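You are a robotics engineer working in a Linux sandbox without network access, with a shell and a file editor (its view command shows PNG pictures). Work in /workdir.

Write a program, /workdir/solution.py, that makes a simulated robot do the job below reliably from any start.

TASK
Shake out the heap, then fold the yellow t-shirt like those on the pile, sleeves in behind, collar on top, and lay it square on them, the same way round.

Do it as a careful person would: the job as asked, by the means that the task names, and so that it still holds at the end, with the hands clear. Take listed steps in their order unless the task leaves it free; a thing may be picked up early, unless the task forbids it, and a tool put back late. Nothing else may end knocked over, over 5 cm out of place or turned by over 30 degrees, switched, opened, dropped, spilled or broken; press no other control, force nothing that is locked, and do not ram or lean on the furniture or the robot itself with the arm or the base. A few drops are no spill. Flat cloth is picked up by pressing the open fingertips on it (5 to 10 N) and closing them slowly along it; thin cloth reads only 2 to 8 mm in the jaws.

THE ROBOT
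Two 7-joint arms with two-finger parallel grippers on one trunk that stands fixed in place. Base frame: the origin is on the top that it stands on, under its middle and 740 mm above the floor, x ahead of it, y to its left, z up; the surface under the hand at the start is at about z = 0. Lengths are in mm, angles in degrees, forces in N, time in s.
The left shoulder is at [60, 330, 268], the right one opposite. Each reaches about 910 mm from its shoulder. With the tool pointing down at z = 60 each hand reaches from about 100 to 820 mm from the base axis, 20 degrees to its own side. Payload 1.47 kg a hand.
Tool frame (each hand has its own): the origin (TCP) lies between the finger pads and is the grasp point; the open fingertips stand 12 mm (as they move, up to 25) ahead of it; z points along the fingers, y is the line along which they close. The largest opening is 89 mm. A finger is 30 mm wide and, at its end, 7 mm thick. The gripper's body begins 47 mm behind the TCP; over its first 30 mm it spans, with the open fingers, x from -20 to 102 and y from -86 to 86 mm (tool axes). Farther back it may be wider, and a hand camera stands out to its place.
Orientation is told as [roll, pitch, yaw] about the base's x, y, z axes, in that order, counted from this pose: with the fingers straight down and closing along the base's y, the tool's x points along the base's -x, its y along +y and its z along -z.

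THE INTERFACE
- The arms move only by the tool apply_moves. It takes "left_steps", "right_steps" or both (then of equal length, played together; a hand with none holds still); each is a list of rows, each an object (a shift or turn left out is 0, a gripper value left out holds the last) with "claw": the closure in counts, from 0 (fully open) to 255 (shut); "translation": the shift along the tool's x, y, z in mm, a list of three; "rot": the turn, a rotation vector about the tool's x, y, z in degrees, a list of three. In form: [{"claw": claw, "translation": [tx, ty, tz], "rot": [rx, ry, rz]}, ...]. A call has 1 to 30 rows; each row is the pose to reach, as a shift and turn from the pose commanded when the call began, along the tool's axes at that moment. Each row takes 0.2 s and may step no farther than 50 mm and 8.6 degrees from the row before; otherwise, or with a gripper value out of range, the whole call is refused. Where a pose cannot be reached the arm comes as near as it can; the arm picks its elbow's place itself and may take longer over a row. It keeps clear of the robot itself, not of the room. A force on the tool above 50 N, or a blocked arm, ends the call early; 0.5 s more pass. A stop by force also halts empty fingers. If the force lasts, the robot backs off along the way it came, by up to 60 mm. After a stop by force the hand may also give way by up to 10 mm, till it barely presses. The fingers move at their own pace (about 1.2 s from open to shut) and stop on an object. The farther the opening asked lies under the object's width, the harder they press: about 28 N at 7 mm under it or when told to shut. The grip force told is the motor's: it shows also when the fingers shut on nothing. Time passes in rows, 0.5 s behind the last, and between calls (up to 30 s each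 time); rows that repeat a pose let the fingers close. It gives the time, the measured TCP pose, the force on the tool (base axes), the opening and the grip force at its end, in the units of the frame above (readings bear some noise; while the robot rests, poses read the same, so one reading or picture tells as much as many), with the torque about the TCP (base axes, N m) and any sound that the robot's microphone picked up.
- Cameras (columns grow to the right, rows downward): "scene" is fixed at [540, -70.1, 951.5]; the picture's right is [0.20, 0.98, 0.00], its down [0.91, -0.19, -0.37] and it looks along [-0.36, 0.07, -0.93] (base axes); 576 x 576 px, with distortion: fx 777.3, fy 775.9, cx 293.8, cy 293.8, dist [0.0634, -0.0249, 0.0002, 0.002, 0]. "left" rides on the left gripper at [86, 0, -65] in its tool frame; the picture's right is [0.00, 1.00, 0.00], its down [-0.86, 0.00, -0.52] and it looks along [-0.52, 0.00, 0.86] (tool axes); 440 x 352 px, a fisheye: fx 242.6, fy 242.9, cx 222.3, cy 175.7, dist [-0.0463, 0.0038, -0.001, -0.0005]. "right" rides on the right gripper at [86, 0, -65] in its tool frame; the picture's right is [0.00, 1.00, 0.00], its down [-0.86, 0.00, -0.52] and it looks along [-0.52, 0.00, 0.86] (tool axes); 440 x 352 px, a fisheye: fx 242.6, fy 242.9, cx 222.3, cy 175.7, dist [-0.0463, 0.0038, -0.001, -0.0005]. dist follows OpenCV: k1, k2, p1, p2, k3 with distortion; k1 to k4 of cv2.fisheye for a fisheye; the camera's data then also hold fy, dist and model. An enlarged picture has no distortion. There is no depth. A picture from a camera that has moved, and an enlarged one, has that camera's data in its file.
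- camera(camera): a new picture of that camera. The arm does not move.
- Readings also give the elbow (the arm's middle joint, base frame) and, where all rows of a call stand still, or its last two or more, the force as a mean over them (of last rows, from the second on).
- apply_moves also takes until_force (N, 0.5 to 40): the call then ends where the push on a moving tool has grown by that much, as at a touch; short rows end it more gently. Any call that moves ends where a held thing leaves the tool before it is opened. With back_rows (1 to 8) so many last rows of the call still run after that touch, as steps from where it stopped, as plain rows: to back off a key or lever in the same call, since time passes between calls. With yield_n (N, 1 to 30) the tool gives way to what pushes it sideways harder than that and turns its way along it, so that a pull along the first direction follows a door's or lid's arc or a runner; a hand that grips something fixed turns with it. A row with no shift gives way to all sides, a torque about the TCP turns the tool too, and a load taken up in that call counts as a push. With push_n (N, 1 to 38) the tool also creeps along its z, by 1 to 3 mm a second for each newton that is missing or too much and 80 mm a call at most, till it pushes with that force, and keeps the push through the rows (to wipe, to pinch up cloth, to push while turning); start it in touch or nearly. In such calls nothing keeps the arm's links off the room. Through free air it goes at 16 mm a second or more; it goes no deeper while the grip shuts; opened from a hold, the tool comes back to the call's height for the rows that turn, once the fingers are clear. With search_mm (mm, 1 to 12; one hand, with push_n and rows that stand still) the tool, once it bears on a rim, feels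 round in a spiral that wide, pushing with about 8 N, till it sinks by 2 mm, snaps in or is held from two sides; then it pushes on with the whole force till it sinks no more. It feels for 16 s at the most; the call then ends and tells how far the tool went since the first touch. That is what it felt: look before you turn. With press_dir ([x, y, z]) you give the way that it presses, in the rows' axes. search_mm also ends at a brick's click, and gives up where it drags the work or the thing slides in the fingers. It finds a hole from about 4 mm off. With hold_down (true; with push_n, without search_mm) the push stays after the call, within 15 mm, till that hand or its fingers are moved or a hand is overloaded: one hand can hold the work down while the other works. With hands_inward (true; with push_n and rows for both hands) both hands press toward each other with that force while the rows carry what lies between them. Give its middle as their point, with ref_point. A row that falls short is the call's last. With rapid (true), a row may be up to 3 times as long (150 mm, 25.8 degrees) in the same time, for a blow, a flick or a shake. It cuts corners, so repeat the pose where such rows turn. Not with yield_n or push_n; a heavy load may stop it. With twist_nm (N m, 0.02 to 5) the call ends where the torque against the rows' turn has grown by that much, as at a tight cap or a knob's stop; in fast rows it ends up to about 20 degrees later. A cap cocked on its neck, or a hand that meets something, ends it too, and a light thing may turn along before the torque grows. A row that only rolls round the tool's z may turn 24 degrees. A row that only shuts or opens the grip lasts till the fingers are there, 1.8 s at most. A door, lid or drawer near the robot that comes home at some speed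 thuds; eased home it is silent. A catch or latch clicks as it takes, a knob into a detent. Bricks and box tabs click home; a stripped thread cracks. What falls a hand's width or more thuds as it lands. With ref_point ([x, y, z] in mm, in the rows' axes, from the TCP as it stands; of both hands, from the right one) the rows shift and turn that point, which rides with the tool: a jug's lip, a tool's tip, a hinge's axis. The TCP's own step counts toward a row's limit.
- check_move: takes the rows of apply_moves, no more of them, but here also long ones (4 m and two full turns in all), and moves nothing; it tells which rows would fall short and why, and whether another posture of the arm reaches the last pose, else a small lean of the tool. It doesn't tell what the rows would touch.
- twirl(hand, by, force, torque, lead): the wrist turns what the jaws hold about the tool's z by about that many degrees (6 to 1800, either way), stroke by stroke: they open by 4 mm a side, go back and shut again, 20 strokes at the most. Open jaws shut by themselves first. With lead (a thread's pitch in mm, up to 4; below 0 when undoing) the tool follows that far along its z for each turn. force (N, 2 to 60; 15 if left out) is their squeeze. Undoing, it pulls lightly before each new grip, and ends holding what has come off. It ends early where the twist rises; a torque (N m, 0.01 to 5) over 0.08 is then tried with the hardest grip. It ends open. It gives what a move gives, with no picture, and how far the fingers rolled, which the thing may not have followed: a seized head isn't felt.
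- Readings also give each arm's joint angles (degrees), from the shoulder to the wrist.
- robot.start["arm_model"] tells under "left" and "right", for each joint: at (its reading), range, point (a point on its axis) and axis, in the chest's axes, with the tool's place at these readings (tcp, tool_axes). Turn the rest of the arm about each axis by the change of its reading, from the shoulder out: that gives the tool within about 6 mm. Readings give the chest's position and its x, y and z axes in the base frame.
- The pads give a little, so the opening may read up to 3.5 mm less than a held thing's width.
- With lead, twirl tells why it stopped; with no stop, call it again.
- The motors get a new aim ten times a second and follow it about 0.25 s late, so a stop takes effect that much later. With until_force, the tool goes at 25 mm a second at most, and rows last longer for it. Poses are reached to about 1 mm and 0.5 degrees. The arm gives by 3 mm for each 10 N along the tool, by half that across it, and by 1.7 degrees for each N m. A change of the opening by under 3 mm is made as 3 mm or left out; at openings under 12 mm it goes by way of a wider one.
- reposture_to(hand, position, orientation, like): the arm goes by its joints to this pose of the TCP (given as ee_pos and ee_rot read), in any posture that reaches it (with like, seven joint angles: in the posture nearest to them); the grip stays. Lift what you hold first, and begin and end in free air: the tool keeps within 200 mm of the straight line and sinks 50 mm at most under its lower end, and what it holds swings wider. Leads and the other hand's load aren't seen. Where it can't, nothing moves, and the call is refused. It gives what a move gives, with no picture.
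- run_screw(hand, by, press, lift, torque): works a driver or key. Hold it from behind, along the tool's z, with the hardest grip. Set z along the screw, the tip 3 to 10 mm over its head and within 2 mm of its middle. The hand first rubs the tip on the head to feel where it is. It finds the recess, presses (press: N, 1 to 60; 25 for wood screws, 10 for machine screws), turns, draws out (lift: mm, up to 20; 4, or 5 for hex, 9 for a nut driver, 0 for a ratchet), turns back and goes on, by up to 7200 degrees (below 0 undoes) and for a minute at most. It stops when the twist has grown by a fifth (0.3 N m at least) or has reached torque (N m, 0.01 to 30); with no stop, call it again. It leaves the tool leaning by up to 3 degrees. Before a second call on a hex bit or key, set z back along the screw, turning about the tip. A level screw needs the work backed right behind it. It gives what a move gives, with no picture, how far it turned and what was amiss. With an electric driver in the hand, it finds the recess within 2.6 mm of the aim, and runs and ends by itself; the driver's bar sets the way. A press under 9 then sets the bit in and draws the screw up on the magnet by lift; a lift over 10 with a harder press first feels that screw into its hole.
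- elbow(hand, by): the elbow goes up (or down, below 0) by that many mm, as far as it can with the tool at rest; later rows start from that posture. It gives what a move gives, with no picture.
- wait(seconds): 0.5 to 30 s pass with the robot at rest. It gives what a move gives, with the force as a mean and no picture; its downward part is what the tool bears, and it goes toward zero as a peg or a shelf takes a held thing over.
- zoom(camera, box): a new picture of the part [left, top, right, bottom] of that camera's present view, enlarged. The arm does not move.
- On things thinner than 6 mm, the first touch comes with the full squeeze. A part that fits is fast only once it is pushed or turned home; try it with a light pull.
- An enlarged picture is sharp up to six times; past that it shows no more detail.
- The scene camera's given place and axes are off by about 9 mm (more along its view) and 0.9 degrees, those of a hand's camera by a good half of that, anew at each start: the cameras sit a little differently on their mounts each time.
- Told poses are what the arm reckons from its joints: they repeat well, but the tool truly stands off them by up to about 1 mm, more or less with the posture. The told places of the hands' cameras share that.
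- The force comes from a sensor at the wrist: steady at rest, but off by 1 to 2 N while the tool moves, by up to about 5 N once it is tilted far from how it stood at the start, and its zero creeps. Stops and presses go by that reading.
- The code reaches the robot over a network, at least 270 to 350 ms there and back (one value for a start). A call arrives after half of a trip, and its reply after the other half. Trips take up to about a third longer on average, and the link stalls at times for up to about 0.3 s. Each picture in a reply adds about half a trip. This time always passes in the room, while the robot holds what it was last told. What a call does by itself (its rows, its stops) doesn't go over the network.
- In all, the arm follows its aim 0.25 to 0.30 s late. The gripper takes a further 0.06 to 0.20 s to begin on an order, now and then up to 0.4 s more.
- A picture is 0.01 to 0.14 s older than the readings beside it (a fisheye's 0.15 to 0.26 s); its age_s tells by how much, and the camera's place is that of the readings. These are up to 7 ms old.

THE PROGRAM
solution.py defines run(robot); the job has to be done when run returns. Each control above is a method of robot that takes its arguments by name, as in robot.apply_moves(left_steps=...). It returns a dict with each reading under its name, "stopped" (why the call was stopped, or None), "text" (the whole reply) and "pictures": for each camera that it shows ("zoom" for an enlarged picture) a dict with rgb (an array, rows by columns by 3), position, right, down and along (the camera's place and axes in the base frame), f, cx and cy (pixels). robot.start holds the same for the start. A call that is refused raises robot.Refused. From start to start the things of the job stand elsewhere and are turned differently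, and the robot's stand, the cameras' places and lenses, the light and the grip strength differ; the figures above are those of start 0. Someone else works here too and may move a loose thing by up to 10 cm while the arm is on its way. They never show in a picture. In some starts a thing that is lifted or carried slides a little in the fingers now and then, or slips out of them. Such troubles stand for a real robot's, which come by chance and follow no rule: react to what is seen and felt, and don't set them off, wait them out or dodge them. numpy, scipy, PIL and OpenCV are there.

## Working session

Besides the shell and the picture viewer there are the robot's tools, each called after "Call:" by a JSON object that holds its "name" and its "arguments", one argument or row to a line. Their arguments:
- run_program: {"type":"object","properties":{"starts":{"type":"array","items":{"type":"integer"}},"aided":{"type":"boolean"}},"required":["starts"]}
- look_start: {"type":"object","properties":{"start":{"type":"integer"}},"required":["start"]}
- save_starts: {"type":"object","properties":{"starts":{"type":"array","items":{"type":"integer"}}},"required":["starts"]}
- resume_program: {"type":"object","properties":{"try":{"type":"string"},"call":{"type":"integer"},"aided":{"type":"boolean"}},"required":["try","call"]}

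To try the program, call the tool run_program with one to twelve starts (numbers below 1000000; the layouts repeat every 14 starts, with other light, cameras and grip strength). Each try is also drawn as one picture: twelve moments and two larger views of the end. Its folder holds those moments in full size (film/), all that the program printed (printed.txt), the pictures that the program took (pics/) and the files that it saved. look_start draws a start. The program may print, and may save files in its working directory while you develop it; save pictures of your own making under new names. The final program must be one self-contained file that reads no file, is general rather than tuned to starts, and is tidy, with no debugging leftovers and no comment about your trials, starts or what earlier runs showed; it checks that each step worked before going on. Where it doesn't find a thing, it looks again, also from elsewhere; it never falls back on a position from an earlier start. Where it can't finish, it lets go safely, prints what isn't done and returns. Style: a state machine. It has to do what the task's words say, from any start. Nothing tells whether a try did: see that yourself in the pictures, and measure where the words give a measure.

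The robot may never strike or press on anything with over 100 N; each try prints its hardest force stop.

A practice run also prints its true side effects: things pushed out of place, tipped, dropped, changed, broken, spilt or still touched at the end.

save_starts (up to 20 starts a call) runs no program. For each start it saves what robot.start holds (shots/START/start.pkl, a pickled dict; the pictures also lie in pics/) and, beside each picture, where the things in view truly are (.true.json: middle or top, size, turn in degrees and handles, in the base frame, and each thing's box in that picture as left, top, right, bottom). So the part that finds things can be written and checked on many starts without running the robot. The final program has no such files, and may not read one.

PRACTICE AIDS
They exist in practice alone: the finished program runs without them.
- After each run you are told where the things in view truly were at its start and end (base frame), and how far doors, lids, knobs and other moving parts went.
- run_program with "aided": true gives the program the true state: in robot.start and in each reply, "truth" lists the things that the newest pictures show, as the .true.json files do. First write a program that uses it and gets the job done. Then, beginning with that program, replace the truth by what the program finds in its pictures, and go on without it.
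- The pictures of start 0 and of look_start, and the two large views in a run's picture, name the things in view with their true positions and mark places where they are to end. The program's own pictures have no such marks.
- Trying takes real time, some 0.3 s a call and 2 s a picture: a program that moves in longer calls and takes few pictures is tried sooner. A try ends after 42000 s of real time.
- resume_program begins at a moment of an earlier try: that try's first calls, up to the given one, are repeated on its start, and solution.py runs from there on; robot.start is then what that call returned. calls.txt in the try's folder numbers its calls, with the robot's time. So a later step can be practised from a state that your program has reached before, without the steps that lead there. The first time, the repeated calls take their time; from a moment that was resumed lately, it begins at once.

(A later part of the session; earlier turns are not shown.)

```bash
cd /workdir && ls && wc -l src/*.py dev/*.py && cat build.sh && cat src/p0_head.py src/p1_motion.py
```

```text
__pycache__
build.sh
dev
pics
runs
shots
solution.py
src
start0
    41 src/p0_head.py
   333 src/p1_motion.py
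   286 src/p2_vision.py
   547 src/p3_task.py
    22 dev/e1.py
    20 dev/e2.py
    27 dev/e3.py
    38 dev/e4.py
    16 dev/e5.py
    58 dev/e6.py
    16 dev/e7.py
    24 dev/e8.py
    28 dev/fitself.py
    29 dev/geo.py
    63 dev/hook.py
    12 dev/kin0.py
    66 dev/lib0.py
    90 dev/lib1.py
    43 dev/lib2.py
    75 dev/mock.py
    18 dev/mont.py
    10 dev/probe1.py
    24 dev/probe2.py
     6 dev/tv.py
    13 dev/views.py
    16 dev/x11.py
  1921 total
#!/bin/bash
# build.sh final | build.sh dev [extra.py]
cd /workdir
if [ "$1" = final ]; then cat src/p?_*.py > solution.py; else cat src/p?_*.py dev/hook.py $2 > solution.py; fi
"""Shake out the yellow t-shirt, fold it like those on the pile and lay it on them.

Lengths are in mm and angles in degrees. Work is done in the table's frame: the base frame turned
about z so that x points straight at the table's far edge.
"""
import itertools
from dataclasses import dataclass, field

import cv2
import numpy as np
from scipy.spatial.transform import Rotation

HANDS = ("left", "right")
SIDE = {"left": 1, "right": -1}
OTHER = {"left": "right", "right": "left"}


def unit(v):
    return np.asarray(v, float) / (np.linalg.norm(v) + 1e-9)


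def bearing(v):
    return float(np.degrees(np.arctan2(v[1], v[0])))


def heading(angle):
    return np.array([np.cos(np.radians(angle)), np.sin(np.radians(angle))])


def leftward(v):
    return np.array([-v[1], v[0]])


def nearest(angle, to, period=360):
    """The angle that equals `angle` up to whole periods and lies nearest to `to`."""
    return to + (angle - to + period / 2) % period - period / 2


class Setback(Exception):
    """A step did not work; the scene has to be looked at anew."""


# ---------------------------------------------------------------------------------------------
# Arms: a model that foresees postures and clearances, and the moves built on it.
# A pose is [x, y, z, lean x, lean y, yaw]: where the fingertips are and which way they point.

TOOL_DOWN = np.diag([-1.0, 1.0, -1.0])
FINGER = 25.0           # fingertips ahead of the TCP
FINGER_CORNER = 11.0    # half the width of a fingertip
ELBOW_RANGE = (42, 178)
WANTED_GAP = 22.0
MOST_ROWS = 30
HAND_BALLS = np.array([  # x, y, z from the fingertips in tool axes, and radius
    [0, 0, -272, 48], [0, 0, -210, 42], [0, 0, -155, 42], [0, 28, -112, 38], [0, -28, -112, 38],
    [88, 0, -97, 24], [52, 0, -125, 14], [0, 44, -62, 24], [0, -44, -62, 24], [0, 0, -24, 26]], float)
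BALL_RADII = np.r_[62, 62, 58, 58, 55, 55, 56, 56, 50, 48, 48, 48, 48, HAND_BALLS[:, 3]]
STAND, UPPER_ARM, HAND = 4, 6, 13    # where these parts end or begin among the balls
MAST_BALLS = np.array([[0, 0, 15, 56], [8, 0, 62, 46]]
                      + [[-5 - 0.07 * h, 0, 100 + h, 30] for h in range(0, 650, 50)], float)
LEAN_GRID = np.array([(a, b) for a in range(-40, 41, 8) for b in range(-40, 41, 8)
                      if np.hypot(a, b) <= 42], float)


def tool_axes(poses):
    poses = np.atleast_2d(poses)
    zero = np.zeros(len(poses))
    lean = Rotation.from_rotvec(np.c_[poses[:, 4], -poses[:, 3], zero], degrees=True)
    yaw = Rotation.from_rotvec(np.c_[zero, zero, poses[:, 5]], degrees=True)
    return (lean * yaw).as_matrix() @ TOOL_DOWN


def tcp_of(pose):
    """The TCP that brings the lowest corner of the fingertips to the pose's height."""
    axes = tool_axes(pose)[0]
    return pose[:3] - FINGER * axes[:, 2] + [0, 0, FINGER_CORNER * abs(axes[2, 0])]


def gaps(centres, radii, other_centres, other_radii):
    """Smallest gap between each set of balls and each of the other sets."""
    a = centres.reshape(-1, 3).astype(np.float32)
    b = other_centres.reshape(-1, 3).astype(np.float32)
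    square = (a * a).sum(1)[:, None] + (b * b).sum(1) - 2 * a @ b.T
    apart = np.sqrt(np.maximum(square, 0)).reshape(len(centres), len(radii), len(other_centres), -1)
    return ((apart - other_radii.astype(np.float32)).min(3) - radii[:, None]).min(1)


class Arm:
    """Kinematics of one arm, for many postures at once."""

    def __init__(self, model, chest, frame):
        self.zero = np.array(model["at"], float)
        self.limits = np.array(model["range"], float)
        self.limits[3] = ELBOW_RANGE
        self.points = (np.array(model["point"]) + chest) @ frame.T
        self.axes = np.array([unit(a) for a in model["axis"]]) @ frame.T
        self.tool = frame @ np.array(model["tool_axes"]).T
        self.tip = frame @ (np.array(model["tcp"]) + chest) + FINGER * self.tool[:, 2]
        self.skews = np.array([np.cross(np.eye(3), a) for a in self.axes])
        self.shoulder = self.points[0]

    def chain(self, joints):
        turn = np.radians(joints - self.zero)[:, :, None, None]
        steps = np.eye(3) + np.sin(turn) * self.skews + (1 - np.cos(turn)) * (self.skews @ self.skews)
        rot = np.broadcast_to(np.eye(3), (len(joints), 3, 3))
        place, last = np.zeros((len(joints), 3)), np.zeros(3)
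        points, axes = [], []
        for i in range(7):
            place = place + rot @ (self.points[i] - last)
            last = self.points[i]
            points.append(place)
            axes.append(rot @ self.axes[i])
            rot = rot @ steps[:, i]
        return np.stack(points, 1), np.stack(axes, 1), place + rot @ (self.tip - last), rot @ self.tool

    def follow(self, joints, start, goals, pieces=4):
        """The postures in which straight moves to the goal poses end, and by how far they miss."""
        joints = np.tile(joints, (len(goals), 1))
        for share in [*np.linspace(0, 1, pieces + 1)[1:], 1, 1]:
            poses = start + share * (goals - start)
            points, axes, tip, tool = self.chain(joints)
            twist = np.cross(tool, tool_axes(poses), axis=1).sum(2) / 2
            error = np.c_[(poses[:, :3] - tip) / 300, twist]
            jacobian = np.concatenate([np.cross(axes, tip[:, None] - points) / 300, axes], 2)
            gram = jacobian.transpose(0, 2, 1) @ jacobian + 2e-3 * np.eye(6)
            joints = joints + np.degrees(jacobian @ np.linalg.solve(gram, error[..., None]))[..., 0]
        return joints, 300 * np.linalg.norm(error, axis=1)

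    def upright(self, pose):
        """The posture with the elbow on top that reaches a pose."""
        azimuth = bearing(pose[:2] - self.shoulder[:2])
        joints = np.array([0.0, 0, 0, 110, 0, 70, 0])
        joints[0] = self.axes[0, 2] * (azimuth - bearing(self.chain(joints[None])[2][0] - self.shoulder))
        seed = np.r_[self.chain(joints[None])[2][0], 0, 0, azimuth + 180]
        return self.follow(joints, seed, pose[None], 12)[0][0]

    def balls(self, joints):
        points, axes, tip, tool = self.chain(joints)
        shoulder, bend, elbow, wrist = (points[:, i] for i in (0, 2, 3, 4))
        forearm = ((wrist - elbow) * axes[:, 4]).sum(1)[:, None] * axes[:, 4]
        arm = [shoulder * [1, 1, 0.2], shoulder * [1, 1, 0.55],
               shoulder + 48 * axes[:, 1], shoulder - 48 * axes[:, 1],
               0.62 * shoulder + 0.38 * bend, 0.3 * shoulder + 0.7 * bend,
               elbow + 35 * axes[:, 3], elbow - 35 * axes[:, 3],
               wrist - 0.75 * forearm, wrist - 0.5 * forearm, wrist - 0.25 * forearm,
               wrist + 28 * axes[:, 5], wrist - 28 * axes[:, 5]]
        hand = tip[:, None] + HAND_BALLS[:, :3] @ tool.transpose(0, 2, 1)
        return np.concatenate([np.stack(arm, 1), hand], 1)


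@dataclass
class Aim:
    """Where one hand is to go. The lean is only a wish; without one the hand keeps its lean."""
    xy: object
    z: float
    yaw: float
    lean: object = (0, 0)
    level: bool = False     # both fingertips have to stay equally high


@dataclass
class Leg:
    """A straight stretch of motion of one or both hands."""
    aims: dict = field(default_factory=dict)
    jaws: dict = field(default_factory=dict)    # openings
    pace: float = 46                            # mm a row
    rest: int = 0                               # rows to stay at the end


@dataclass
class Plan:
    poses: dict
    joints: dict
    stations: list = field(default_factory=list)    # (leg, the poses along it)
    cost: float = 0.0
    worst: float = np.inf                           # least clearance, or less if out of reach

    @property
    def safe(self):
        return self.worst > -4


class Arms:
    """Plans and plays the moves of both arms."""

    def __init__(self, robot):
        self.robot = robot
        self.reading = robot.start
        self.jaws = {hand: 89.0 for hand in HANDS}
        self.set_room(0.0, None, None)

    def set_room(self, angle, edge, pile):
        """Turn the frame to the table; its far edge and the pile bound the free room."""
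        start = self.robot.start
        self.frame = Rotation.from_euler("z", -angle, degrees=True).as_matrix()
        self.arm = {h: Arm(start["arm_model"][h], np.array(start["chest position"]), self.frame)
                    for h in HANDS}
        self.mast = MAST_BALLS[:, :3] @ self.frame.T
        self.edge, self.pile = edge, pile
        self.pose = {h: self.measured(h) for h in HANDS}

    def joints(self, hand):
        return np.array(self.reading[hand + "_joint angles"], float)

    def opening(self, hand):
        return self.reading[hand + "_opening"]

    def measured(self, hand, yaw_near=None):
        rot = Rotation.from_euler("xyz", self.reading[hand + "_ee_rot"], degrees=True).as_matrix()
        axes = self.frame @ rot @ TOOL_DOWN
        tip = self.frame @ self.reading[hand + "_ee_pos"] + FINGER * axes[:, 2]
        tip[2] -= FINGER_CORNER * abs(axes[2, 0])
        lean = unit(axes[:2, 2]) * np.degrees(np.arctan2(np.hypot(*axes[:2, 2]), -axes[2, 2]))
        spin = TOOL_DOWN @ tool_axes(np.r_[tip, lean, 0])[0].T @ axes @ TOOL_DOWN
        if yaw_near is None:
            yaw_near = self.easy_yaw(hand, tip) + SIDE[hand] * self.joints(hand)[6]
        return np.r_[tip, lean, nearest(bearing(spin[:, 0]), yaw_near)]

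    def easy_yaw(self, hand, xy):
        """The yaw at which the wrist is in the middle of its range."""
        return bearing(np.asarray(xy)[:2] - self.arm[hand].shoulder[:2]) + 180

    def yaws(self, hand, xy, closing):
        """The two yaws at which the fingers close along a direction."""
        first = nearest(bearing(closing) - 90, self.easy_yaw(hand, xy), 180)
        return first, nearest(first + 180, self.easy_yaw(hand, xy))

    def room_gap(self, balls):
        """Clearance of each posture from the table, the things on it, the wall and its own stand."""
        moving, radii = balls[:, STAND:], BALL_RADII[STAND:]
        gap = gaps(moving, radii, self.mast[None], MAST_BALLS[:, 3])[:, 0]
        own = np.linalg.norm(balls[:, HAND:, None] - balls[:, None, :UPPER_ARM], axis=3)
        gap = np.minimum(gap, (own - BALL_RADII[HAND:, None] - BALL_RADII[:UPPER_ARM]).min((1, 2)) + 8)
        above = moving[..., 2] - radii
        above[:, -1] = np.inf
        gap = np.minimum(gap, above.min(1) + 8)
        if self.pile is not None:
            beyond = self.pile[1] - moving[..., 1] + radii
            behind = moving[..., 0] - radii - (self.edge - 700)
            low = np.maximum(150 - beyond, above - 120)
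            tall = np.maximum(380 - beyond, above - 500)
            back = np.maximum.reduce([200 - beyond, above - 320, behind - 300])
            gap = np.minimum(gap, np.minimum.reduce([behind, low, tall, back]).min(1))
        return gap

    def _choices(self, hand, plan, aim):
        """Candidate poses for a hand's next station with their postures, balls, costs and margins."""
        arm, pose, joints = self.arm[hand], plan.poses[hand], plan.joints[hand]
        if aim is None or aim.lean is None:
            leans = wish = pose[None, 3:5]
        elif aim.level:
            wish = np.array(aim.lean, float)
            leans = np.arange(-40, 41, 4.0)[:, None] * heading(aim.yaw)
        else:
            wish = np.array(aim.lean, float)
            leans = LEAN_GRID + (wish + 4) % 8 - 4
        goals = np.tile(pose if aim is None else [*aim.xy, aim.z, 0, 0, aim.yaw], (len(leans), 1))
        goals = np.c_[goals[:, :3], leans, goals[:, 5]]
        postures, miss = arm.follow(joints, pose, goals)
        balls = arm.balls(postures)
        if aim is None:
            return goals, postures, balls, np.zeros(1), np.full(1, np.inf)
        slack = np.minimum(postures - arm.limits[:, 0], arm.limits[:, 1] - postures).min(1)
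        margin = np.minimum.reduce([self.room_gap(balls), 4 * slack, 30 - 5 * miss])
        cost = (((leans - wish) / 20) ** 2 + ((leans - pose[3:5]) / 30) ** 2).sum(1)
        cost += (((postures - joints) / 80) ** 2).sum(1) + (np.maximum(WANTED_GAP - margin, 0) / 7) ** 2
        return goals, postures, balls, cost, margin

    def plan(self, legs, spacing=90):
        """Choose the leans along some legs so that the arms reach and stay clear."""
        plan = Plan(dict(self.pose), {h: self.joints(h) for h in HANDS})
        for leg in legs:
            start = dict(plan.poses)
            shifts = {h: np.r_[a.xy, a.z, a.yaw] - start[h][[0, 1, 2, 5]] for h, a in leg.aims.items()}
            pieces = max([1] + [round(np.linalg.norm(s * [1, 1, 1, 2]) / spacing) for s in shifts.values()])
            poses = []
            for share in np.arange(1, pieces + 1) / pieces:
                aims = {}
                for h, a in leg.aims.items():
                    x, y, z, yaw = start[h][[0, 1, 2, 5]] + share * shifts[h]
                    lean = None if a.lean is None else start[h][3:5] * (1 - share) + np.multiply(a.lean, share)
                    aims[h] = Aim((x, y), z, yaw, lean, a.level and share == 1)
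                left, right = (self._choices(h, plan, aims.get(h)) for h in HANDS)
                between = gaps(left[2], BALL_RADII, right[2], BALL_RADII)
                cost = left[3][:, None] + right[3] + (np.maximum(WANTED_GAP - between, 0) / 7) ** 2
                i, j = np.unravel_index(cost.argmin(), cost.shape)
                plan.poses = {"left": left[0][i], "right": right[0][j]}
                plan.joints = {"left": left[1][i], "right": right[1][j]}
                plan.cost += cost[i, j]
                plan.worst = min(plan.worst, between[i, j], left[4][i], right[4][j])
                poses.append(plan.poses)
            plan.stations.append((leg, poses))
        return plan

    def best(self, options, legs_of):
        """The option whose legs are the easiest for the arms, or None if none is safe."""
        plans = [(self.plan(legs_of(option), 150), option) for option in options]
        plans = [(plan.cost, i) for i, (plan, _) in enumerate(plans) if plan.safe]
        return options[min(plans)[1]] if plans else None

    def move(self, legs, **stops):
        plan = self.plan(legs)
        if not plan.safe:
            raise Setback("a move is out of reach or too tight")
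        hands = [h for h in HANDS if any(h in leg.aims or h in leg.jaws for leg in legs)]
        rows, last = [], self.pose
        turn_limit = 22 if stops.get("rapid") else 7.8
        for leg, stations in plan.stations:
            line = [last] + stations
            lengths = [max(max(np.linalg.norm(tcp_of(b[h]) - tcp_of(a[h])) / leg.pace,
                               np.linalg.norm(b[h][3:] - a[h][3:]) / turn_limit, 1e-3) for h in hands)
                       for a, b in zip(line, stations)]
            marks = np.r_[0, np.cumsum(lengths)]
            count = max(1, int(np.ceil(marks[-1] - 0.01)))
            for mark in np.r_[np.linspace(0, marks[-1], count + 1)[1:], [marks[-1]] * leg.rest]:
                poses = {h: np.array([np.interp(mark, marks, values)
                                      for values in zip(*(p[h] for p in line))]) for h in hands}
                rows.append((poses, leg.jaws))
            last = stations[-1]
        size = int(np.ceil(len(rows) / np.ceil(len(rows) / MOST_ROWS)))
        for first in range(0, len(rows), size):
            if self._play(rows[first:first + size], stops):
                return True
        return False

    def _play(self, rows, stops):
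        """Send one call's rows; tells whether it ended at the force asked for."""
        steps = {}
        for hand in rows[0][0]:
            axes, tcp = tool_axes(self.pose[hand])[0], tcp_of(self.pose[hand])
            steps[hand + "_steps"] = []
            for poses, jaws in rows:
                turn = Rotation.from_matrix(axes.T @ tool_axes(poses[hand])[0])
                row = {"translation": (axes.T @ (tcp_of(poses[hand]) - tcp)).tolist(),
                       "rot": turn.as_rotvec(degrees=True).tolist()}
                if hand in jaws:
                    self.jaws[hand] = jaws[hand]
                    row["claw"] = int(round(np.interp(jaws[hand], [0, 8.1, 88.8], [255, 230, 0])))
                steps[hand + "_steps"].append(row)
        self.reading = self.robot.apply_moves(**steps, **stops)
        stopped, short = self.reading["stopped"], False
        for hand, goal in rows[-1][0].items():
            pose = self.measured(hand, goal[5])
            missed = np.linalg.norm((pose - goal) * [1, 1, 0.4, 2, 2, 2]) > 10
            self.pose[hand] = self.measured(hand) if missed else pose if stopped else goal
            short |= missed
        if stopped and "until_force" in stops and "left the tool" not in stopped:
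            return True
        if stopped or short:
            raise Setback(stopped or "an arm fell short")
        return False

    def swing_gap(self, hand, posture, other_posture):
        """The least clearance while an arm goes to a posture by its joints."""
        way = self.arm[hand].balls(np.linspace(self.joints(hand), posture, 12))
        other = self.arm[OTHER[hand]].balls(other_posture[None])
        return min(gaps(way, BALL_RADII, other, BALL_RADII)[1:].min(), self.room_gap(way)[1:].min() + 10)

    def settle(self, hand, pose):
        """Bring an empty hand to a pose by its joints, with the elbow on top, unless it stands so."""
        posture = self.arm[hand].upright(pose)
        if np.abs(posture - self.joints(hand)).max() < 12:
            return True
        if self.swing_gap(hand, posture, self.joints(OTHER[hand])) < 0:
            return False
        rot = Rotation.from_matrix(self.frame.T @ tool_axes(pose)[0] @ TOOL_DOWN)
        try:
            self.reading = self.robot.reposture_to(
                hand=hand, position=(self.frame.T @ tcp_of(pose)).tolist(),
                orientation=rot.as_euler("xyz", degrees=True).tolist(), like=posture.tolist())
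        except self.robot.Refused:
            return False
        self.pose[hand] = self.measured(hand)
        return not self.reading["stopped"]
```

```bash
cd /workdir && cat src/p3_task.py
```

```text
# ---------------------------------------------------------------------------------------------
# The job: a state machine. Each state returns the next one.

VIEW_BOX = [60, 0, 380, 270]    # the part of a hand camera's picture that the fingers leave free
CLOTH_TOP = 4.0
HEM_PER_WIDTH = 1.75            # a shirt's width, in widths of a folded one
JAWS = 42.0                     # opening with which a pinch begins
BITE = 25.0                     # how far inside an edge the inner finger lands
CREEP = 1.0
PRESS = 0.3
SLEEVE_OUT = 15.0               # how far outside the side seam's line a sleeve is held
LOOP = 8.0                      # cloth that a fold's bend takes up
FLAP_LEAN = 25.0
TRAIL_HEIGHTS = [0, 70, 150, 200, 280, 340]     # a hand that drags cloth at such a height ...
TRAIL_GAINS = [0, 18, 72, 107, 181, 240]        # ... draws it so much farther than on the table
FOLD_DRAG_HEIGHT = 130.0
HALF_GRIP = "end"
SIDE_SHAKE = True
CARRY_BITE = 30.0
CARRY_JAWS = 50.0
CARRY_PRESS = 1.0
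MOST_STEPS = 40


@dataclass
class Grip:
    """A pinch: the inner finger lands on the spot, the outer one sweeps in from the way outward."""
    spot: object
    out: object
    yaw: float = 0.0


def trail_gain(height):
    return float(np.interp(height, TRAIL_HEIGHTS, TRAIL_GAINS))


class Job:
    def __init__(self, robot):
        self.robot = robot
        self.arms = Arms(robot)
        self.errors = {hand: np.zeros(6) for hand in HANDS}
        self.edge = self.middle = self.fold_line = None
        self.pile = self.collar_way = self.width = self.length = None
        self.view = self.shirt = None
        self.shaken = False
        self.packet_way = None      # from the folded shirt's fold to its collar
        self.tried_tips = []
        self.undone = "the table was not surveyed"

    def run(self):
        state = self.survey
        for _ in range(MOST_STEPS):
            try:
                state = state()
            except (Setback, self.robot.Refused) as setback:
                print(f"{state.__name__}: {setback}")
                state = self.let_go if state != self.let_go else None
            if state is None:
                break
        print(f"Not done: {self.undone}." if self.undone else "The shirt lies folded on the pile.")

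    # Looking

    def picture(self, hand):
        return self.robot.zoom(camera=hand, box=VIEW_BOX)["pictures"]["zoom"]

    def see(self, hand, height=CLOTH_TOP):
        return View(remounted(self.picture(hand), self.errors[hand]), self.arms.frame, height)

    def lookout(self, shift=0):
        return Aim((max(self.edge - 210, 215), self.middle + shift), 440, 180, (15, 0))

    def aside(self, hand, clear_of=None):
        """Where an idle hand waits, out of the view and away from a place."""
        away = 370 if clear_of is None else max(370, SIDE[hand] * (clear_of[1] - self.middle) + 330)
        return Aim((self.edge - 30, self.middle + SIDE[hand] * away), 330, 180)

    def travel(self, aims, jaws=None):
        """Move both hands through the air: together or one after the other, whichever is clearer."""
        ways = [[Leg(aims, jaws or {})]]
        if not self.arms.plan(ways[0]).worst > 15 and len(aims) == 2:
            for hand in HANDS:
                ways.append([Leg({hand: aims[hand]}, jaws or {}), Leg({OTHER[hand]: aims[OTHER[hand]]})])
                ways.append([Leg({hand: self.aside(hand)}, jaws or {})]
                            + [Leg({h: aims[h]}) for h in (OTHER[hand], hand)])
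            ways = [self.arms.best(ways, lambda legs: legs) or ways[0]]
        self.arms.move(ways[0])

    def stand_back(self):
        """Bring the left camera over the work and the right hand out of its view."""
        aims = {"left": self.lookout(10), "right": self.aside("right")}
        self.travel(aims, {hand: 89 for hand in HANDS})
        for hand in HANDS:
            self.arms.settle(hand, self.arms.pose[hand])

    def look_at_pile(self, height=PILE_TOP):
        centre = self.pile.centre
        self.travel({"left": self.aside("left"),
                     "right": Aim(centre + [40, 0], 340, self.arms.easy_yaw("right", centre), (8, 0))},
                    {"right": 89})
        return self.see("right", height)

    def note_pile(self, view):
        pile = view.pile()
        if pile is not None:
            self.pile = pile
            self.collar_way = view.collar_way(pile)[0]
            self.length = np.ptp(pile.points @ self.collar_way)
            self.width = np.ptp(pile.points @ leftward(self.collar_way))
        return pile is not None

    # Handling cloth

    def approach_legs(self, grips, jaws):
        return [Leg({h: Aim(g.spot + g.out * jaws / 2, z, g.yaw, level=True) for h, g in grips.items()},
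                    {h: jaws for h in grips}) for z in (110, 22)]

    def choose_grips(self, pairings, legs_of, jaws=JAWS):
        """Of some ways to share out grips, and the two yaws of each hand, the easiest for the arms."""
        options = []
        for grips in pairings:
            choices = [self.arms.yaws(h, g.spot, g.out) for h, g in grips.items()]
            for yaws in itertools.product(*choices):
                options.append({h: Grip(g.spot, g.out, yaw) for (h, g), yaw in zip(grips.items(), yaws)})
        return self.arms.best(options, lambda grips: self.approach_legs(grips, jaws) + legs_of(grips))

    def pinch(self, grips, jaws=JAWS, creep=None, press=None):
        """Press the open fingertips on the cloth, close them slowly and feel that they hold it."""
        if grips is None:
            raise Setback("the cloth is out of reach")
        creep = CREEP if creep is None else creep
        press = PRESS if press is None else press
        legs = self.approach_legs(grips, jaws)
        for i, opening in enumerate([*np.linspace(jaws, 0, 5), 0, 0]):
            drawn_back = np.interp(opening, [0, 8, 19, 33, 47, 61], [0.6, 0, -0.3, 0.1, 1.3, 3.9])
            centre = (jaws - creep * (jaws - opening)) / 2 + 0.6 * (i == 5)
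            aims = {h: Aim(g.spot + g.out * centre, press - drawn_back, g.yaw, None) for h, g in grips.items()}
            legs.append(Leg(aims, {h: opening for h in grips}, pace=8, rest=int(i == 0)))
        self.arms.move(legs)
        self.check_hold(grips)

    def holds(self, hand):
        return self.arms.jaws[hand] == 0 and self.arms.opening(hand) > 0.9

    def check_hold(self, hands):
        for hand in hands:
            if not self.holds(hand):
                raise Setback(f"the {hand} hand holds no cloth")

    def shifted(self, hands, by, lean=None, **leg):
        """A leg that shifts hands from where they are."""
        poses = {h: self.arms.pose[h] for h in hands}
        return Leg({h: Aim(p[:2] + by[:2], p[2] + by[2], p[5], lean) for h, p in poses.items()}, **leg)

    def release(self, hands, away=(0, 0)):
        """Open the fingers and draw them off the cloth."""
        opened = self.shifted(hands, [0, 0, 2], jaws={h: 34 for h in hands}, rest=2)
        self.arms.move([opened, self.shifted(hands, [*np.multiply(away, 20), 35], pace=20),
                        self.shifted(hands, [*np.multiply(away, 20), 120], (0, 0))])

    def pair(self, x, z, span, yaws, lean=(0, 0), rise=0, lead=0, **leg):
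        """A leg that holds the hands abreast; the left one may be higher or nearer."""
        return Leg({h: Aim((x - lead * (h == "left"), self.middle + SIDE[h] * span / 2),
                           z + rise * (h == "left"), yaws[h], lean) for h in HANDS}, **leg)

    def stretch(self, height, yaws, most, force, rise=0):
        """Draw the hands apart till the cloth between them is taut; tells their distance."""
        self.check_hold(HANDS)
        leg = self.pair(self.edge - 60, height, most, yaws, rise=rise, pace=8)
        if not self.arms.move([leg], until_force=force):
            raise Setback("the cloth did not come taut")
        return self.arms.pose["left"][1] - self.arms.pose["right"][1] - 3 * force

    def shake(self, height, span, yaws, rise=0):
        swings = [(0, 0), (90, -40), (-40, 0), (90, -40), (-40, 0), (0, 0)]
        legs = [self.pair(self.edge - 60 + x, height + z, span, yaws, rise=rise, pace=140) for x, z in swings]
        legs[-1].rest = 2
        self.arms.move(legs, rapid=True)
        self.check_hold(HANDS)

    def drag_legs(self, height, span, yaws, x, z, offset=0):
        """Hang the cloth over the table's edge and draw it smooth over that, up to x at height z."""
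        return [self.pair(self.edge + 45, height - 60, span, yaws, rise=offset),
                self.pair(self.edge + 45, 170, span, yaws, rise=offset),
                self.pair(self.edge - 90, 80, span, yaws, lead=offset),
                self.pair(x, z, span, yaws, lead=offset, pace=36)]

    def drag_end(self, flat_x):
        """Where hands stop so that cloth lies as if they had drawn it along the table to some x."""
        x = max(flat_x + 20, 170)
        return x, float(np.interp(x - flat_x, TRAIL_GAINS, TRAIL_HEIGHTS))

    # States

    def survey(self):
        """Find the table's far edge and the pile, and set the hands' cameras right."""
        arms = self.arms
        poses = {"left": np.array([320, 0, 420, 15, 0, 180.0]), "right": np.array([500, -380, 340, 0, 0, 180.0])}
        postures = {h: arms.arm[h].upright(poses[h]) for h in HANDS}
        first = max(HANDS, key=lambda h: min(arms.swing_gap(h, postures[h], arms.joints(OTHER[h])),
                                             arms.swing_gap(OTHER[h], postures[OTHER[h]], postures[h])))
        for hand in (first, OTHER[first]):
            arms.settle(hand, poses[hand])
        for shift in ((0, 0), (60, -90), (60, 110)):
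            arms.move([Leg({h: Aim(p[:2] + shift, p[2], p[5], p[3:5]) for h, p in poses.items()})])
            shots = [(hand, self.picture(hand)) for hand in HANDS]
            table = far_edge([View(picture, arms.frame, 0) for _, picture in shots])
            if table is not None:
                arms.set_room(*table, None)
                if any(self.note_pile(View(picture, arms.frame, PILE_TOP)) for _, picture in shots[::-1]):
                    break
                arms.set_room(0.0, None, None)
        else:
            self.undone = "the table's edge or the pile was not found"
            return None
        angle, self.edge = table
        self.lay_out(angle)

        x, y = self.edge - 150, self.middle
        for hand, aim in (("left", Aim((x, y + 90), 330, 250, (0, 15))),
                          ("left", Aim((x, y + 40), 260, 110, (0, -12))),
                          ("right", Aim((x, y - 30), 380, 250, (5, 14))),
                          ("right", Aim((x, y - 30), 300, 160, (12, -4)))):
            self.travel({hand: aim, OTHER[hand]: self.aside(OTHER[hand])})
            shots.append((hand, self.picture(hand)))
        self.errors = mount_errors(shots, arms.frame, self.edge)
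        angle, self.edge = far_edge([View(remounted(picture, self.errors[hand]), np.eye(3), 0)
                                     for hand, picture in shots]) or table
        self.lay_out(angle)
        self.note_pile(self.look_at_pile())
        self.undone = "the shirt is not shaken out and folded"
        return self.assess

    def lay_out(self, angle):
        """Choose the free part of the table on which the shirt is spread and folded."""
        self.arms.set_room(angle, self.edge, self.pile.centre)
        self.middle = max(self.pile.points[:, 1].max() + 255,
                          min(0, self.arms.arm["left"].shoulder[1] - 330))
        self.fold_line = float(np.clip(self.edge - 340, 75, 150))

    def assess(self):
        """Look at the shirt and take the next step that its shape allows."""
        self.stand_back()
        self.view = self.see("left")
        self.shirt = self.view.shirt()
        if self.shirt is None:
            self.undone = "the yellow shirt was not found"
            return None
        if not self.shaken:
            return self.spread
        if self.packet_way is not None and self.shirt.size.max() < self.length + 70:
            return self.carry
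        self.packet_way = None
        if np.ptp(self.shirt.points[:, 1]) > 1.75 * self.length and self.shirt.area > 75000:
            lay = Crosswise(self.shirt)
            if lay.rough < 18 and lay.skew < 10 and lay.length > 1.75 * self.length:
                if lay.width < self.width + 30:
                    return self.fold_in_half
                if self.view.print_area(self.shirt) < 400 and abs(lay.width - 1.375 * self.width) < 40:
                    return self.fold_far_side
                return self.turn_over
        if self.shirt.area > 90000 and self.shirt.hem(HEM_PER_WIDTH * self.width):
            return self.hang_by_hem
        return self.spread

    def let_go(self):
        """Put down what the hands still hold, on the table, and open them."""
        arms = self.arms
        holding = [hand for hand in HANDS if self.holds(hand)]
        empty = [hand for hand in HANDS if hand not in holding]
        if empty:
            arms.move([self.shifted(empty, [0, 0, 1], jaws={h: 40 for h in empty}, rest=2)])
            arms.move([Leg({h: Aim(arms.pose[h][:2], max(arms.pose[h][2], 130), arms.pose[h][5])
                            for h in empty})])
        if holding and any(arms.pose[h][2] > 70 for h in holding):
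            if empty:
                self.travel({empty[0]: self.aside(empty[0])})
            spots = {h: self.middle + SIDE[h] * 140 * (len(holding) - 1) for h in holding}
            arms.move([Leg({h: Aim((x, spots[h]), z, arms.pose[h][5]) for h in holding})
                       for x, z in ((self.edge - 40, 480), (self.edge - 130, 480), (self.edge - 280, 90))])
        if holding:
            self.release(holding)
        return self.assess

    def spread(self):
        """Draw the heap out by one tip, take the other end too, shake it and lay it down."""
        arms, x = self.arms, self.edge - 170

        def trail_legs(grips):
            (hand, grip), = grips.items()
            over = (grip.spot + self.shirt.centre) / 2
            stops = [(grip.spot, 120), (over, 270), ((x, self.middle - SIDE[hand] * 60), 520),
                     ((x, self.middle - SIDE[hand] * 80), 400), ((x, self.middle + SIDE[hand] * 240), 120)]
            return [Leg({hand: Aim(xy, z, grip.yaw)}) for xy, z in stops]

        tips = [t for t in self.shirt.tips() if t.xy[0] < self.edge + 5]
        tips.sort(key=lambda t: sum(np.linalg.norm(t.xy - old) < 30 for old in self.tried_tips))
        for tip, hand in itertools.product(tips, HANDS):
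            other = OTHER[hand]
            self.travel({other: self.aside(other, tip.xy)})
            first = self.choose_grips([{hand: Grip(tip.xy - 48 * tip.way, tip.way)}], trail_legs, 50)
            if first:
                self.tried_tips.append(tip.xy)
                break
        else:
            raise Setback("no tip of the shirt is within reach")
        self.pinch(first, 50, 0)
        arms.move(trail_legs(first))
        self.check_hold(first)

        watch = self.lookout(-SIDE[hand] * 130)
        watch.z = 400
        self.travel({other: watch}, {other: 89})
        trail = self.see(other).shirt()
        if trail is None:
            raise Setback("the shirt's loose end is not in view")
        end = trail.points[np.argmin(SIDE[hand] * trail.points[:, 1])]
        way = unit(end - trail.points[np.linalg.norm(trail.points - end, axis=1) < 50].mean(0))

        def yaws_of(grips):
            return {hand: first[hand].yaw, other: grips[other].yaw}

        def lay_legs(span, yaws):
            stop, height = self.drag_end(self.edge - 390)
            return self.drag_legs(480, span, yaws, stop, height) + [self.pair(stop, 30, span, yaws)]

        def lift_legs(grips):
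            return [Leg({other: Aim(grips[other].spot, 120, grips[other].yaw)}),
                    self.pair(self.edge - 60, 480, 300, yaws_of(grips))]

        second = self.choose_grips([{other: Grip(end - 45 * way, way)}],
                                   lambda grips: lift_legs(grips) + lay_legs(440, yaws_of(grips)), 50)
        self.pinch(second, 50, 0)
        yaws = yaws_of(second)
        arms.move(lift_legs(second))
        span = self.stretch(480, yaws, 620, 4)
        self.shake(480, span, yaws)
        self.shaken = True
        arms.move(lay_legs(span, yaws))
        self.release(HANDS)
        return self.assess

    def hang_by_hem(self):
        """Shake the shirt by its hem, lay its top flat, and take it by one side's two ends."""
        arms = self.arms
        a, b, out = self.shirt.hem(HEM_PER_WIDTH * self.width)
        if (a - b) @ leftward(out) * out[0] < 0:
            a, b = b, a
        along, span = unit(a - b), np.linalg.norm(a - b) - 2 * BITE + 4
        stop, height = self.drag_end(self.edge - 445)

        def yaws_of(grips):
            turn = nearest(90 - bearing(grips["left"].out), 0)
            return {h: grips[h].yaw + turn for h in HANDS}

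        def lift_legs(grips):
            return [Leg({h: Aim(g.spot, 120, g.yaw) for h, g in grips.items()}),
                    self.pair(self.edge - 60, 490, span, yaws_of(grips))]

        def lay_legs(grips):
            return (self.drag_legs(490, span, yaws_of(grips), stop, height)
                    + [self.pair(stop, 130, span, yaws_of(grips))])

        ends = Grip(a - BITE * along - 19 * out, along), Grip(b + BITE * along - 19 * out, -along)
        grips = self.choose_grips(
            [dict(zip(HANDS, ends))],
            lambda grips: lift_legs(grips) + lay_legs(grips) + [Leg({"right": Aim(
                (stop + 20, self.middle - 200), 130, yaws_of(grips)["right"] + 90)})])
        self.pinch(grips)
        arms.move(lift_legs(grips))
        self.shake(490, span, yaws_of(grips))
        arms.move(lay_legs(grips))
        self.release(["left"])
        self.check_hold(["right"])

        self.travel({"left": self.lookout(40)}, {"left": 89})
        top = self.see("left").shirt()
        corner = arms.pose["right"].copy()
        sleeve = top and self.sleeve_grip(top, Line(np.array([0, -1.0]), BITE - corner[1]), np.array([1.0, 0]))
        if sleeve is None:
            raise Setback("the sleeve was not found")

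        def turn_legs(grips):
            yaws = {"left": grips["left"].yaw, "right": corner[5]}
            half = {"left": ((self.edge - 10, self.middle + 50), 330),
                    "right": ((self.edge - 240, self.middle - 160), 310)}
            return [Leg({"left": Aim(sleeve.spot, 130, yaws["left"])}),
                    Leg({h: Aim(*half[h], yaws[h] + 45) for h in HANDS}),
                    self.pair(self.edge - 60, 440, 340, {h: yaws[h] + 90 for h in HANDS}, rise=BITE + SLEEVE_OUT)]

        grips = self.choose_grips([{"left": sleeve}], lambda grips: turn_legs(grips) + self.side_lay_legs(
            390, {"left": grips["left"].yaw + 90, "right": corner[5] + 90}))
        self.pinch(grips)
        arms.move(turn_legs(grips))
        return self.lay_and_fold_near_side

    def sleeve_grip(self, shape, seam, up):
        """The grip on a sleeve's upper edge, a little outside the line of the side seam."""
        turn = np.sign(leftward(up) @ seam.normal)
        top = (shape.points @ up).max()
        for outside in np.arange(SLEEVE_OUT, -26, -10):
            line = seam.shifted(outside)
            across = line.meet(Line(up, top - 60)) @ leftward(up)
            reach = shape.reach(up, [across, across + 8 * turn]).min()
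            spot = line.meet(Line(up, reach - 16))
            if reach > top - 110 and spot[0] < self.edge - 8:
                return Grip(spot, seam.normal)
        return None

    def turn_over(self):
        """Take the shirt by its far side, to lay it down again with the other face up."""
        lay = Crosswise(self.shirt)
        sleeve = self.sleeve_grip(self.shirt, lay.far, lay.axis)
        if sleeve is None:
            return self.spread
        corner = Grip(lay.far.shifted(-BITE).meet(lay.hem.shifted(-19)), lay.out)

        def yaws_of(grips):
            return {h: g.yaw - bearing(lay.out) for h, g in grips.items()}

        def lift_legs(grips):
            return [Leg({h: Aim(g.spot, 120, g.yaw) for h, g in grips.items()}),
                    self.pair(self.edge - 60, 440, 360, yaws_of(grips), rise=BITE + SLEEVE_OUT)]

        grips = self.choose_grips([{"left": sleeve, "right": corner}],
                                  lambda grips: lift_legs(grips) + self.side_lay_legs(390, yaws_of(grips)))
        self.pinch(grips)
        self.arms.move(lift_legs(grips))
        return self.lay_and_fold_near_side

    def side_lay_legs(self, span, yaws):
        offset = BITE + SLEEVE_OUT
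        flap = (HEM_PER_WIDTH - 1) / 2 * self.width - BITE
        x = self.fold_line - flap + trail_gain(FOLD_DRAG_HEIGHT)
        end = self.fold_line + flap - LOOP
        return self.drag_legs(440, span, yaws, x, FOLD_DRAG_HEIGHT, offset) + [
            self.pair((x + end) / 2, 45, span, yaws, (-FLAP_LEAN / 2, 0), rise=offset * 0.7, pace=25),
            self.pair(end, 12, span, yaws, (-FLAP_LEAN, 0), lead=-offset, pace=20)]

    def lay_and_fold_near_side(self):
        """Draw the shirt that hangs by its side onto the table, and fold that side back over it."""
        yaws = {h: self.arms.pose[h][5] for h in HANDS}
        span = self.stretch(440, yaws, 470, 2.5, BITE + SLEEVE_OUT)
        if SIDE_SHAKE:
            self.shake(440, span, yaws, BITE + SLEEVE_OUT)
        self.arms.move(self.side_lay_legs(span, yaws))
        self.check_hold(HANDS)
        self.release(HANDS, (1, 0))
        return self.assess

    def fold_legs(self, grips, line, shift, height):
        """Carry the grips over a line and down on its other side."""
        legs = []
        for angle in (40, 90, 135, 180):
            aims = {}
            for hand, grip in grips.items():
                radius = line.beyond(grip.spot)
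                xy = grip.spot + shift + line.normal * (radius * (np.cos(np.radians(angle)) - 1) + LOOP * angle / 180)
                z = 0.75 * radius * np.sin(np.radians(angle)) + height * angle / 180
                aims[hand] = Aim(xy, z, grip.yaw, line.normal * FLAP_LEAN * max(angle / 90 - 1, 0))
            legs.append(Leg(aims, pace=28))
        return legs

    def fold_far_side(self):
        """Fold the far side and its sleeve onto the back."""
        lay = Crosswise(self.shirt)
        sleeve = self.sleeve_grip(self.shirt, lay.far, lay.axis)
        if sleeve is None:
            return self.turn_over
        corner = Grip(lay.far.shifted(-BITE).meet(lay.hem.shifted(-19)), lay.out)
        line = Line(lay.out, self.width - lay.near.level)
        shift = lay.out * (1 - CREEP) * JAWS / 2
        grips = self.choose_grips([{"left": sleeve, "right": corner}],
                                  lambda grips: self.fold_legs(grips, line, shift, 12))
        self.pinch(grips)
        self.arms.move(self.fold_legs(grips, line, shift, 12))
        self.check_hold(HANDS)
        self.release(HANDS, -lay.out)
        return self.assess

    def fold_in_half(self):
        """Fold the hem up onto the shoulders."""
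        lay = Crosswise(self.shirt)
        line = Line(-lay.axis, -(lay.top - lay.length / 2 - 10))
        if HALF_GRIP == "end":
            near, far = (Grip(lay.hem.shifted(-BITE).meet(side.shifted(-26)), -lay.axis) for side in (lay.near, lay.far))
        elif HALF_GRIP == "side":
            near, far = (Grip(lay.hem.shifted(-19).meet(side.shifted(-BITE)), side.normal) for side in (lay.near, lay.far))
        else:
            near, far = (Grip(lay.hem.shifted(-26).meet(side.shifted(-26)), unit(side.normal - lay.axis)) for side in (lay.near, lay.far))
        shift = -lay.axis * (1 - CREEP) * JAWS / 2 * (HALF_GRIP == "end")
        grips = self.choose_grips([{"left": far, "right": near}, {"left": near, "right": far}],
                                  lambda grips: self.fold_legs(grips, line, shift, 20))
        self.pinch(grips, press=PRESS + 0.7)
        self.arms.move(self.fold_legs(grips, line, shift, 20))
        self.check_hold(HANDS)
        self.release(HANDS, lay.axis)
        self.packet_way = lay.axis
        return self.assess

    def carry(self):
        """Lift the folded shirt by its fold and lay it on the pile, collar up."""
        packet = self.shirt
        way = heading(nearest(packet.angle, bearing(self.packet_way), 90))
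        depth = packet.points @ way
        length = np.ptp(depth)
        spot = packet.centre + way * (depth.min() + CARRY_BITE - packet.centre @ way)
        self.undone = "the folded shirt is not on the pile"
        self.note_pile(self.look_at_pile())
        collar, hang = self.collar_way, length - CARRY_BITE
        turn = nearest(bearing(collar) - bearing(-way), 0)
        end = self.pile.centre - collar * (length / 2 - CARRY_BITE + 4)

        def lift_legs(grips):
            yaw = grips["right"].yaw
            legs = [Leg({"right": Aim(spot + way * hang * (1 - np.cos(a)), hang * np.sin(a) * 1.05, yaw)}, pace=30)
                    for a in np.radians([30, 60, 85])]
            high = PILE_TOP + hang + 35
            return legs + [Leg({"right": Aim(spot + way * hang * 0.8, high, yaw)}, pace=30),
                           Leg({"right": Aim(end + collar * (hang + 5), high, yaw + turn, collar * 15)}, pace=30, rest=2)]

        def lay_legs(grips):
            yaw = grips["right"].yaw + turn
            stops = [(hang + 5, hang + 12, 15), (0.75 * hang, 0.9 * hang, 25), (0.3 * hang, 0.55 * hang, 35),
                     (0.07 * hang, 0.25 * hang, 35), (0, 8, 35)]
            return [Leg({"right": Aim(end + collar * back, PILE_TOP + z, yaw, collar * lean)}, pace=22)
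                    for back, z, lean in stops]

        grips = self.choose_grips([{"right": Grip(spot, -way)}],
                                  lambda grips: lift_legs(grips) + lay_legs(grips), CARRY_JAWS)
        self.pinch(grips, CARRY_JAWS, press=CARRY_PRESS)
        self.arms.move(lift_legs(grips))
        self.check_hold(grips)
        self.see("right", PILE_TOP)
        self.arms.move(lay_legs(grips))
        self.release(["right"], -collar)
        return self.inspect

    def inspect(self):
        self.look_at_pile(PILE_TOP + 15)
        self.undone = None
        return None


def run(robot):
    Job(robot).run()
```

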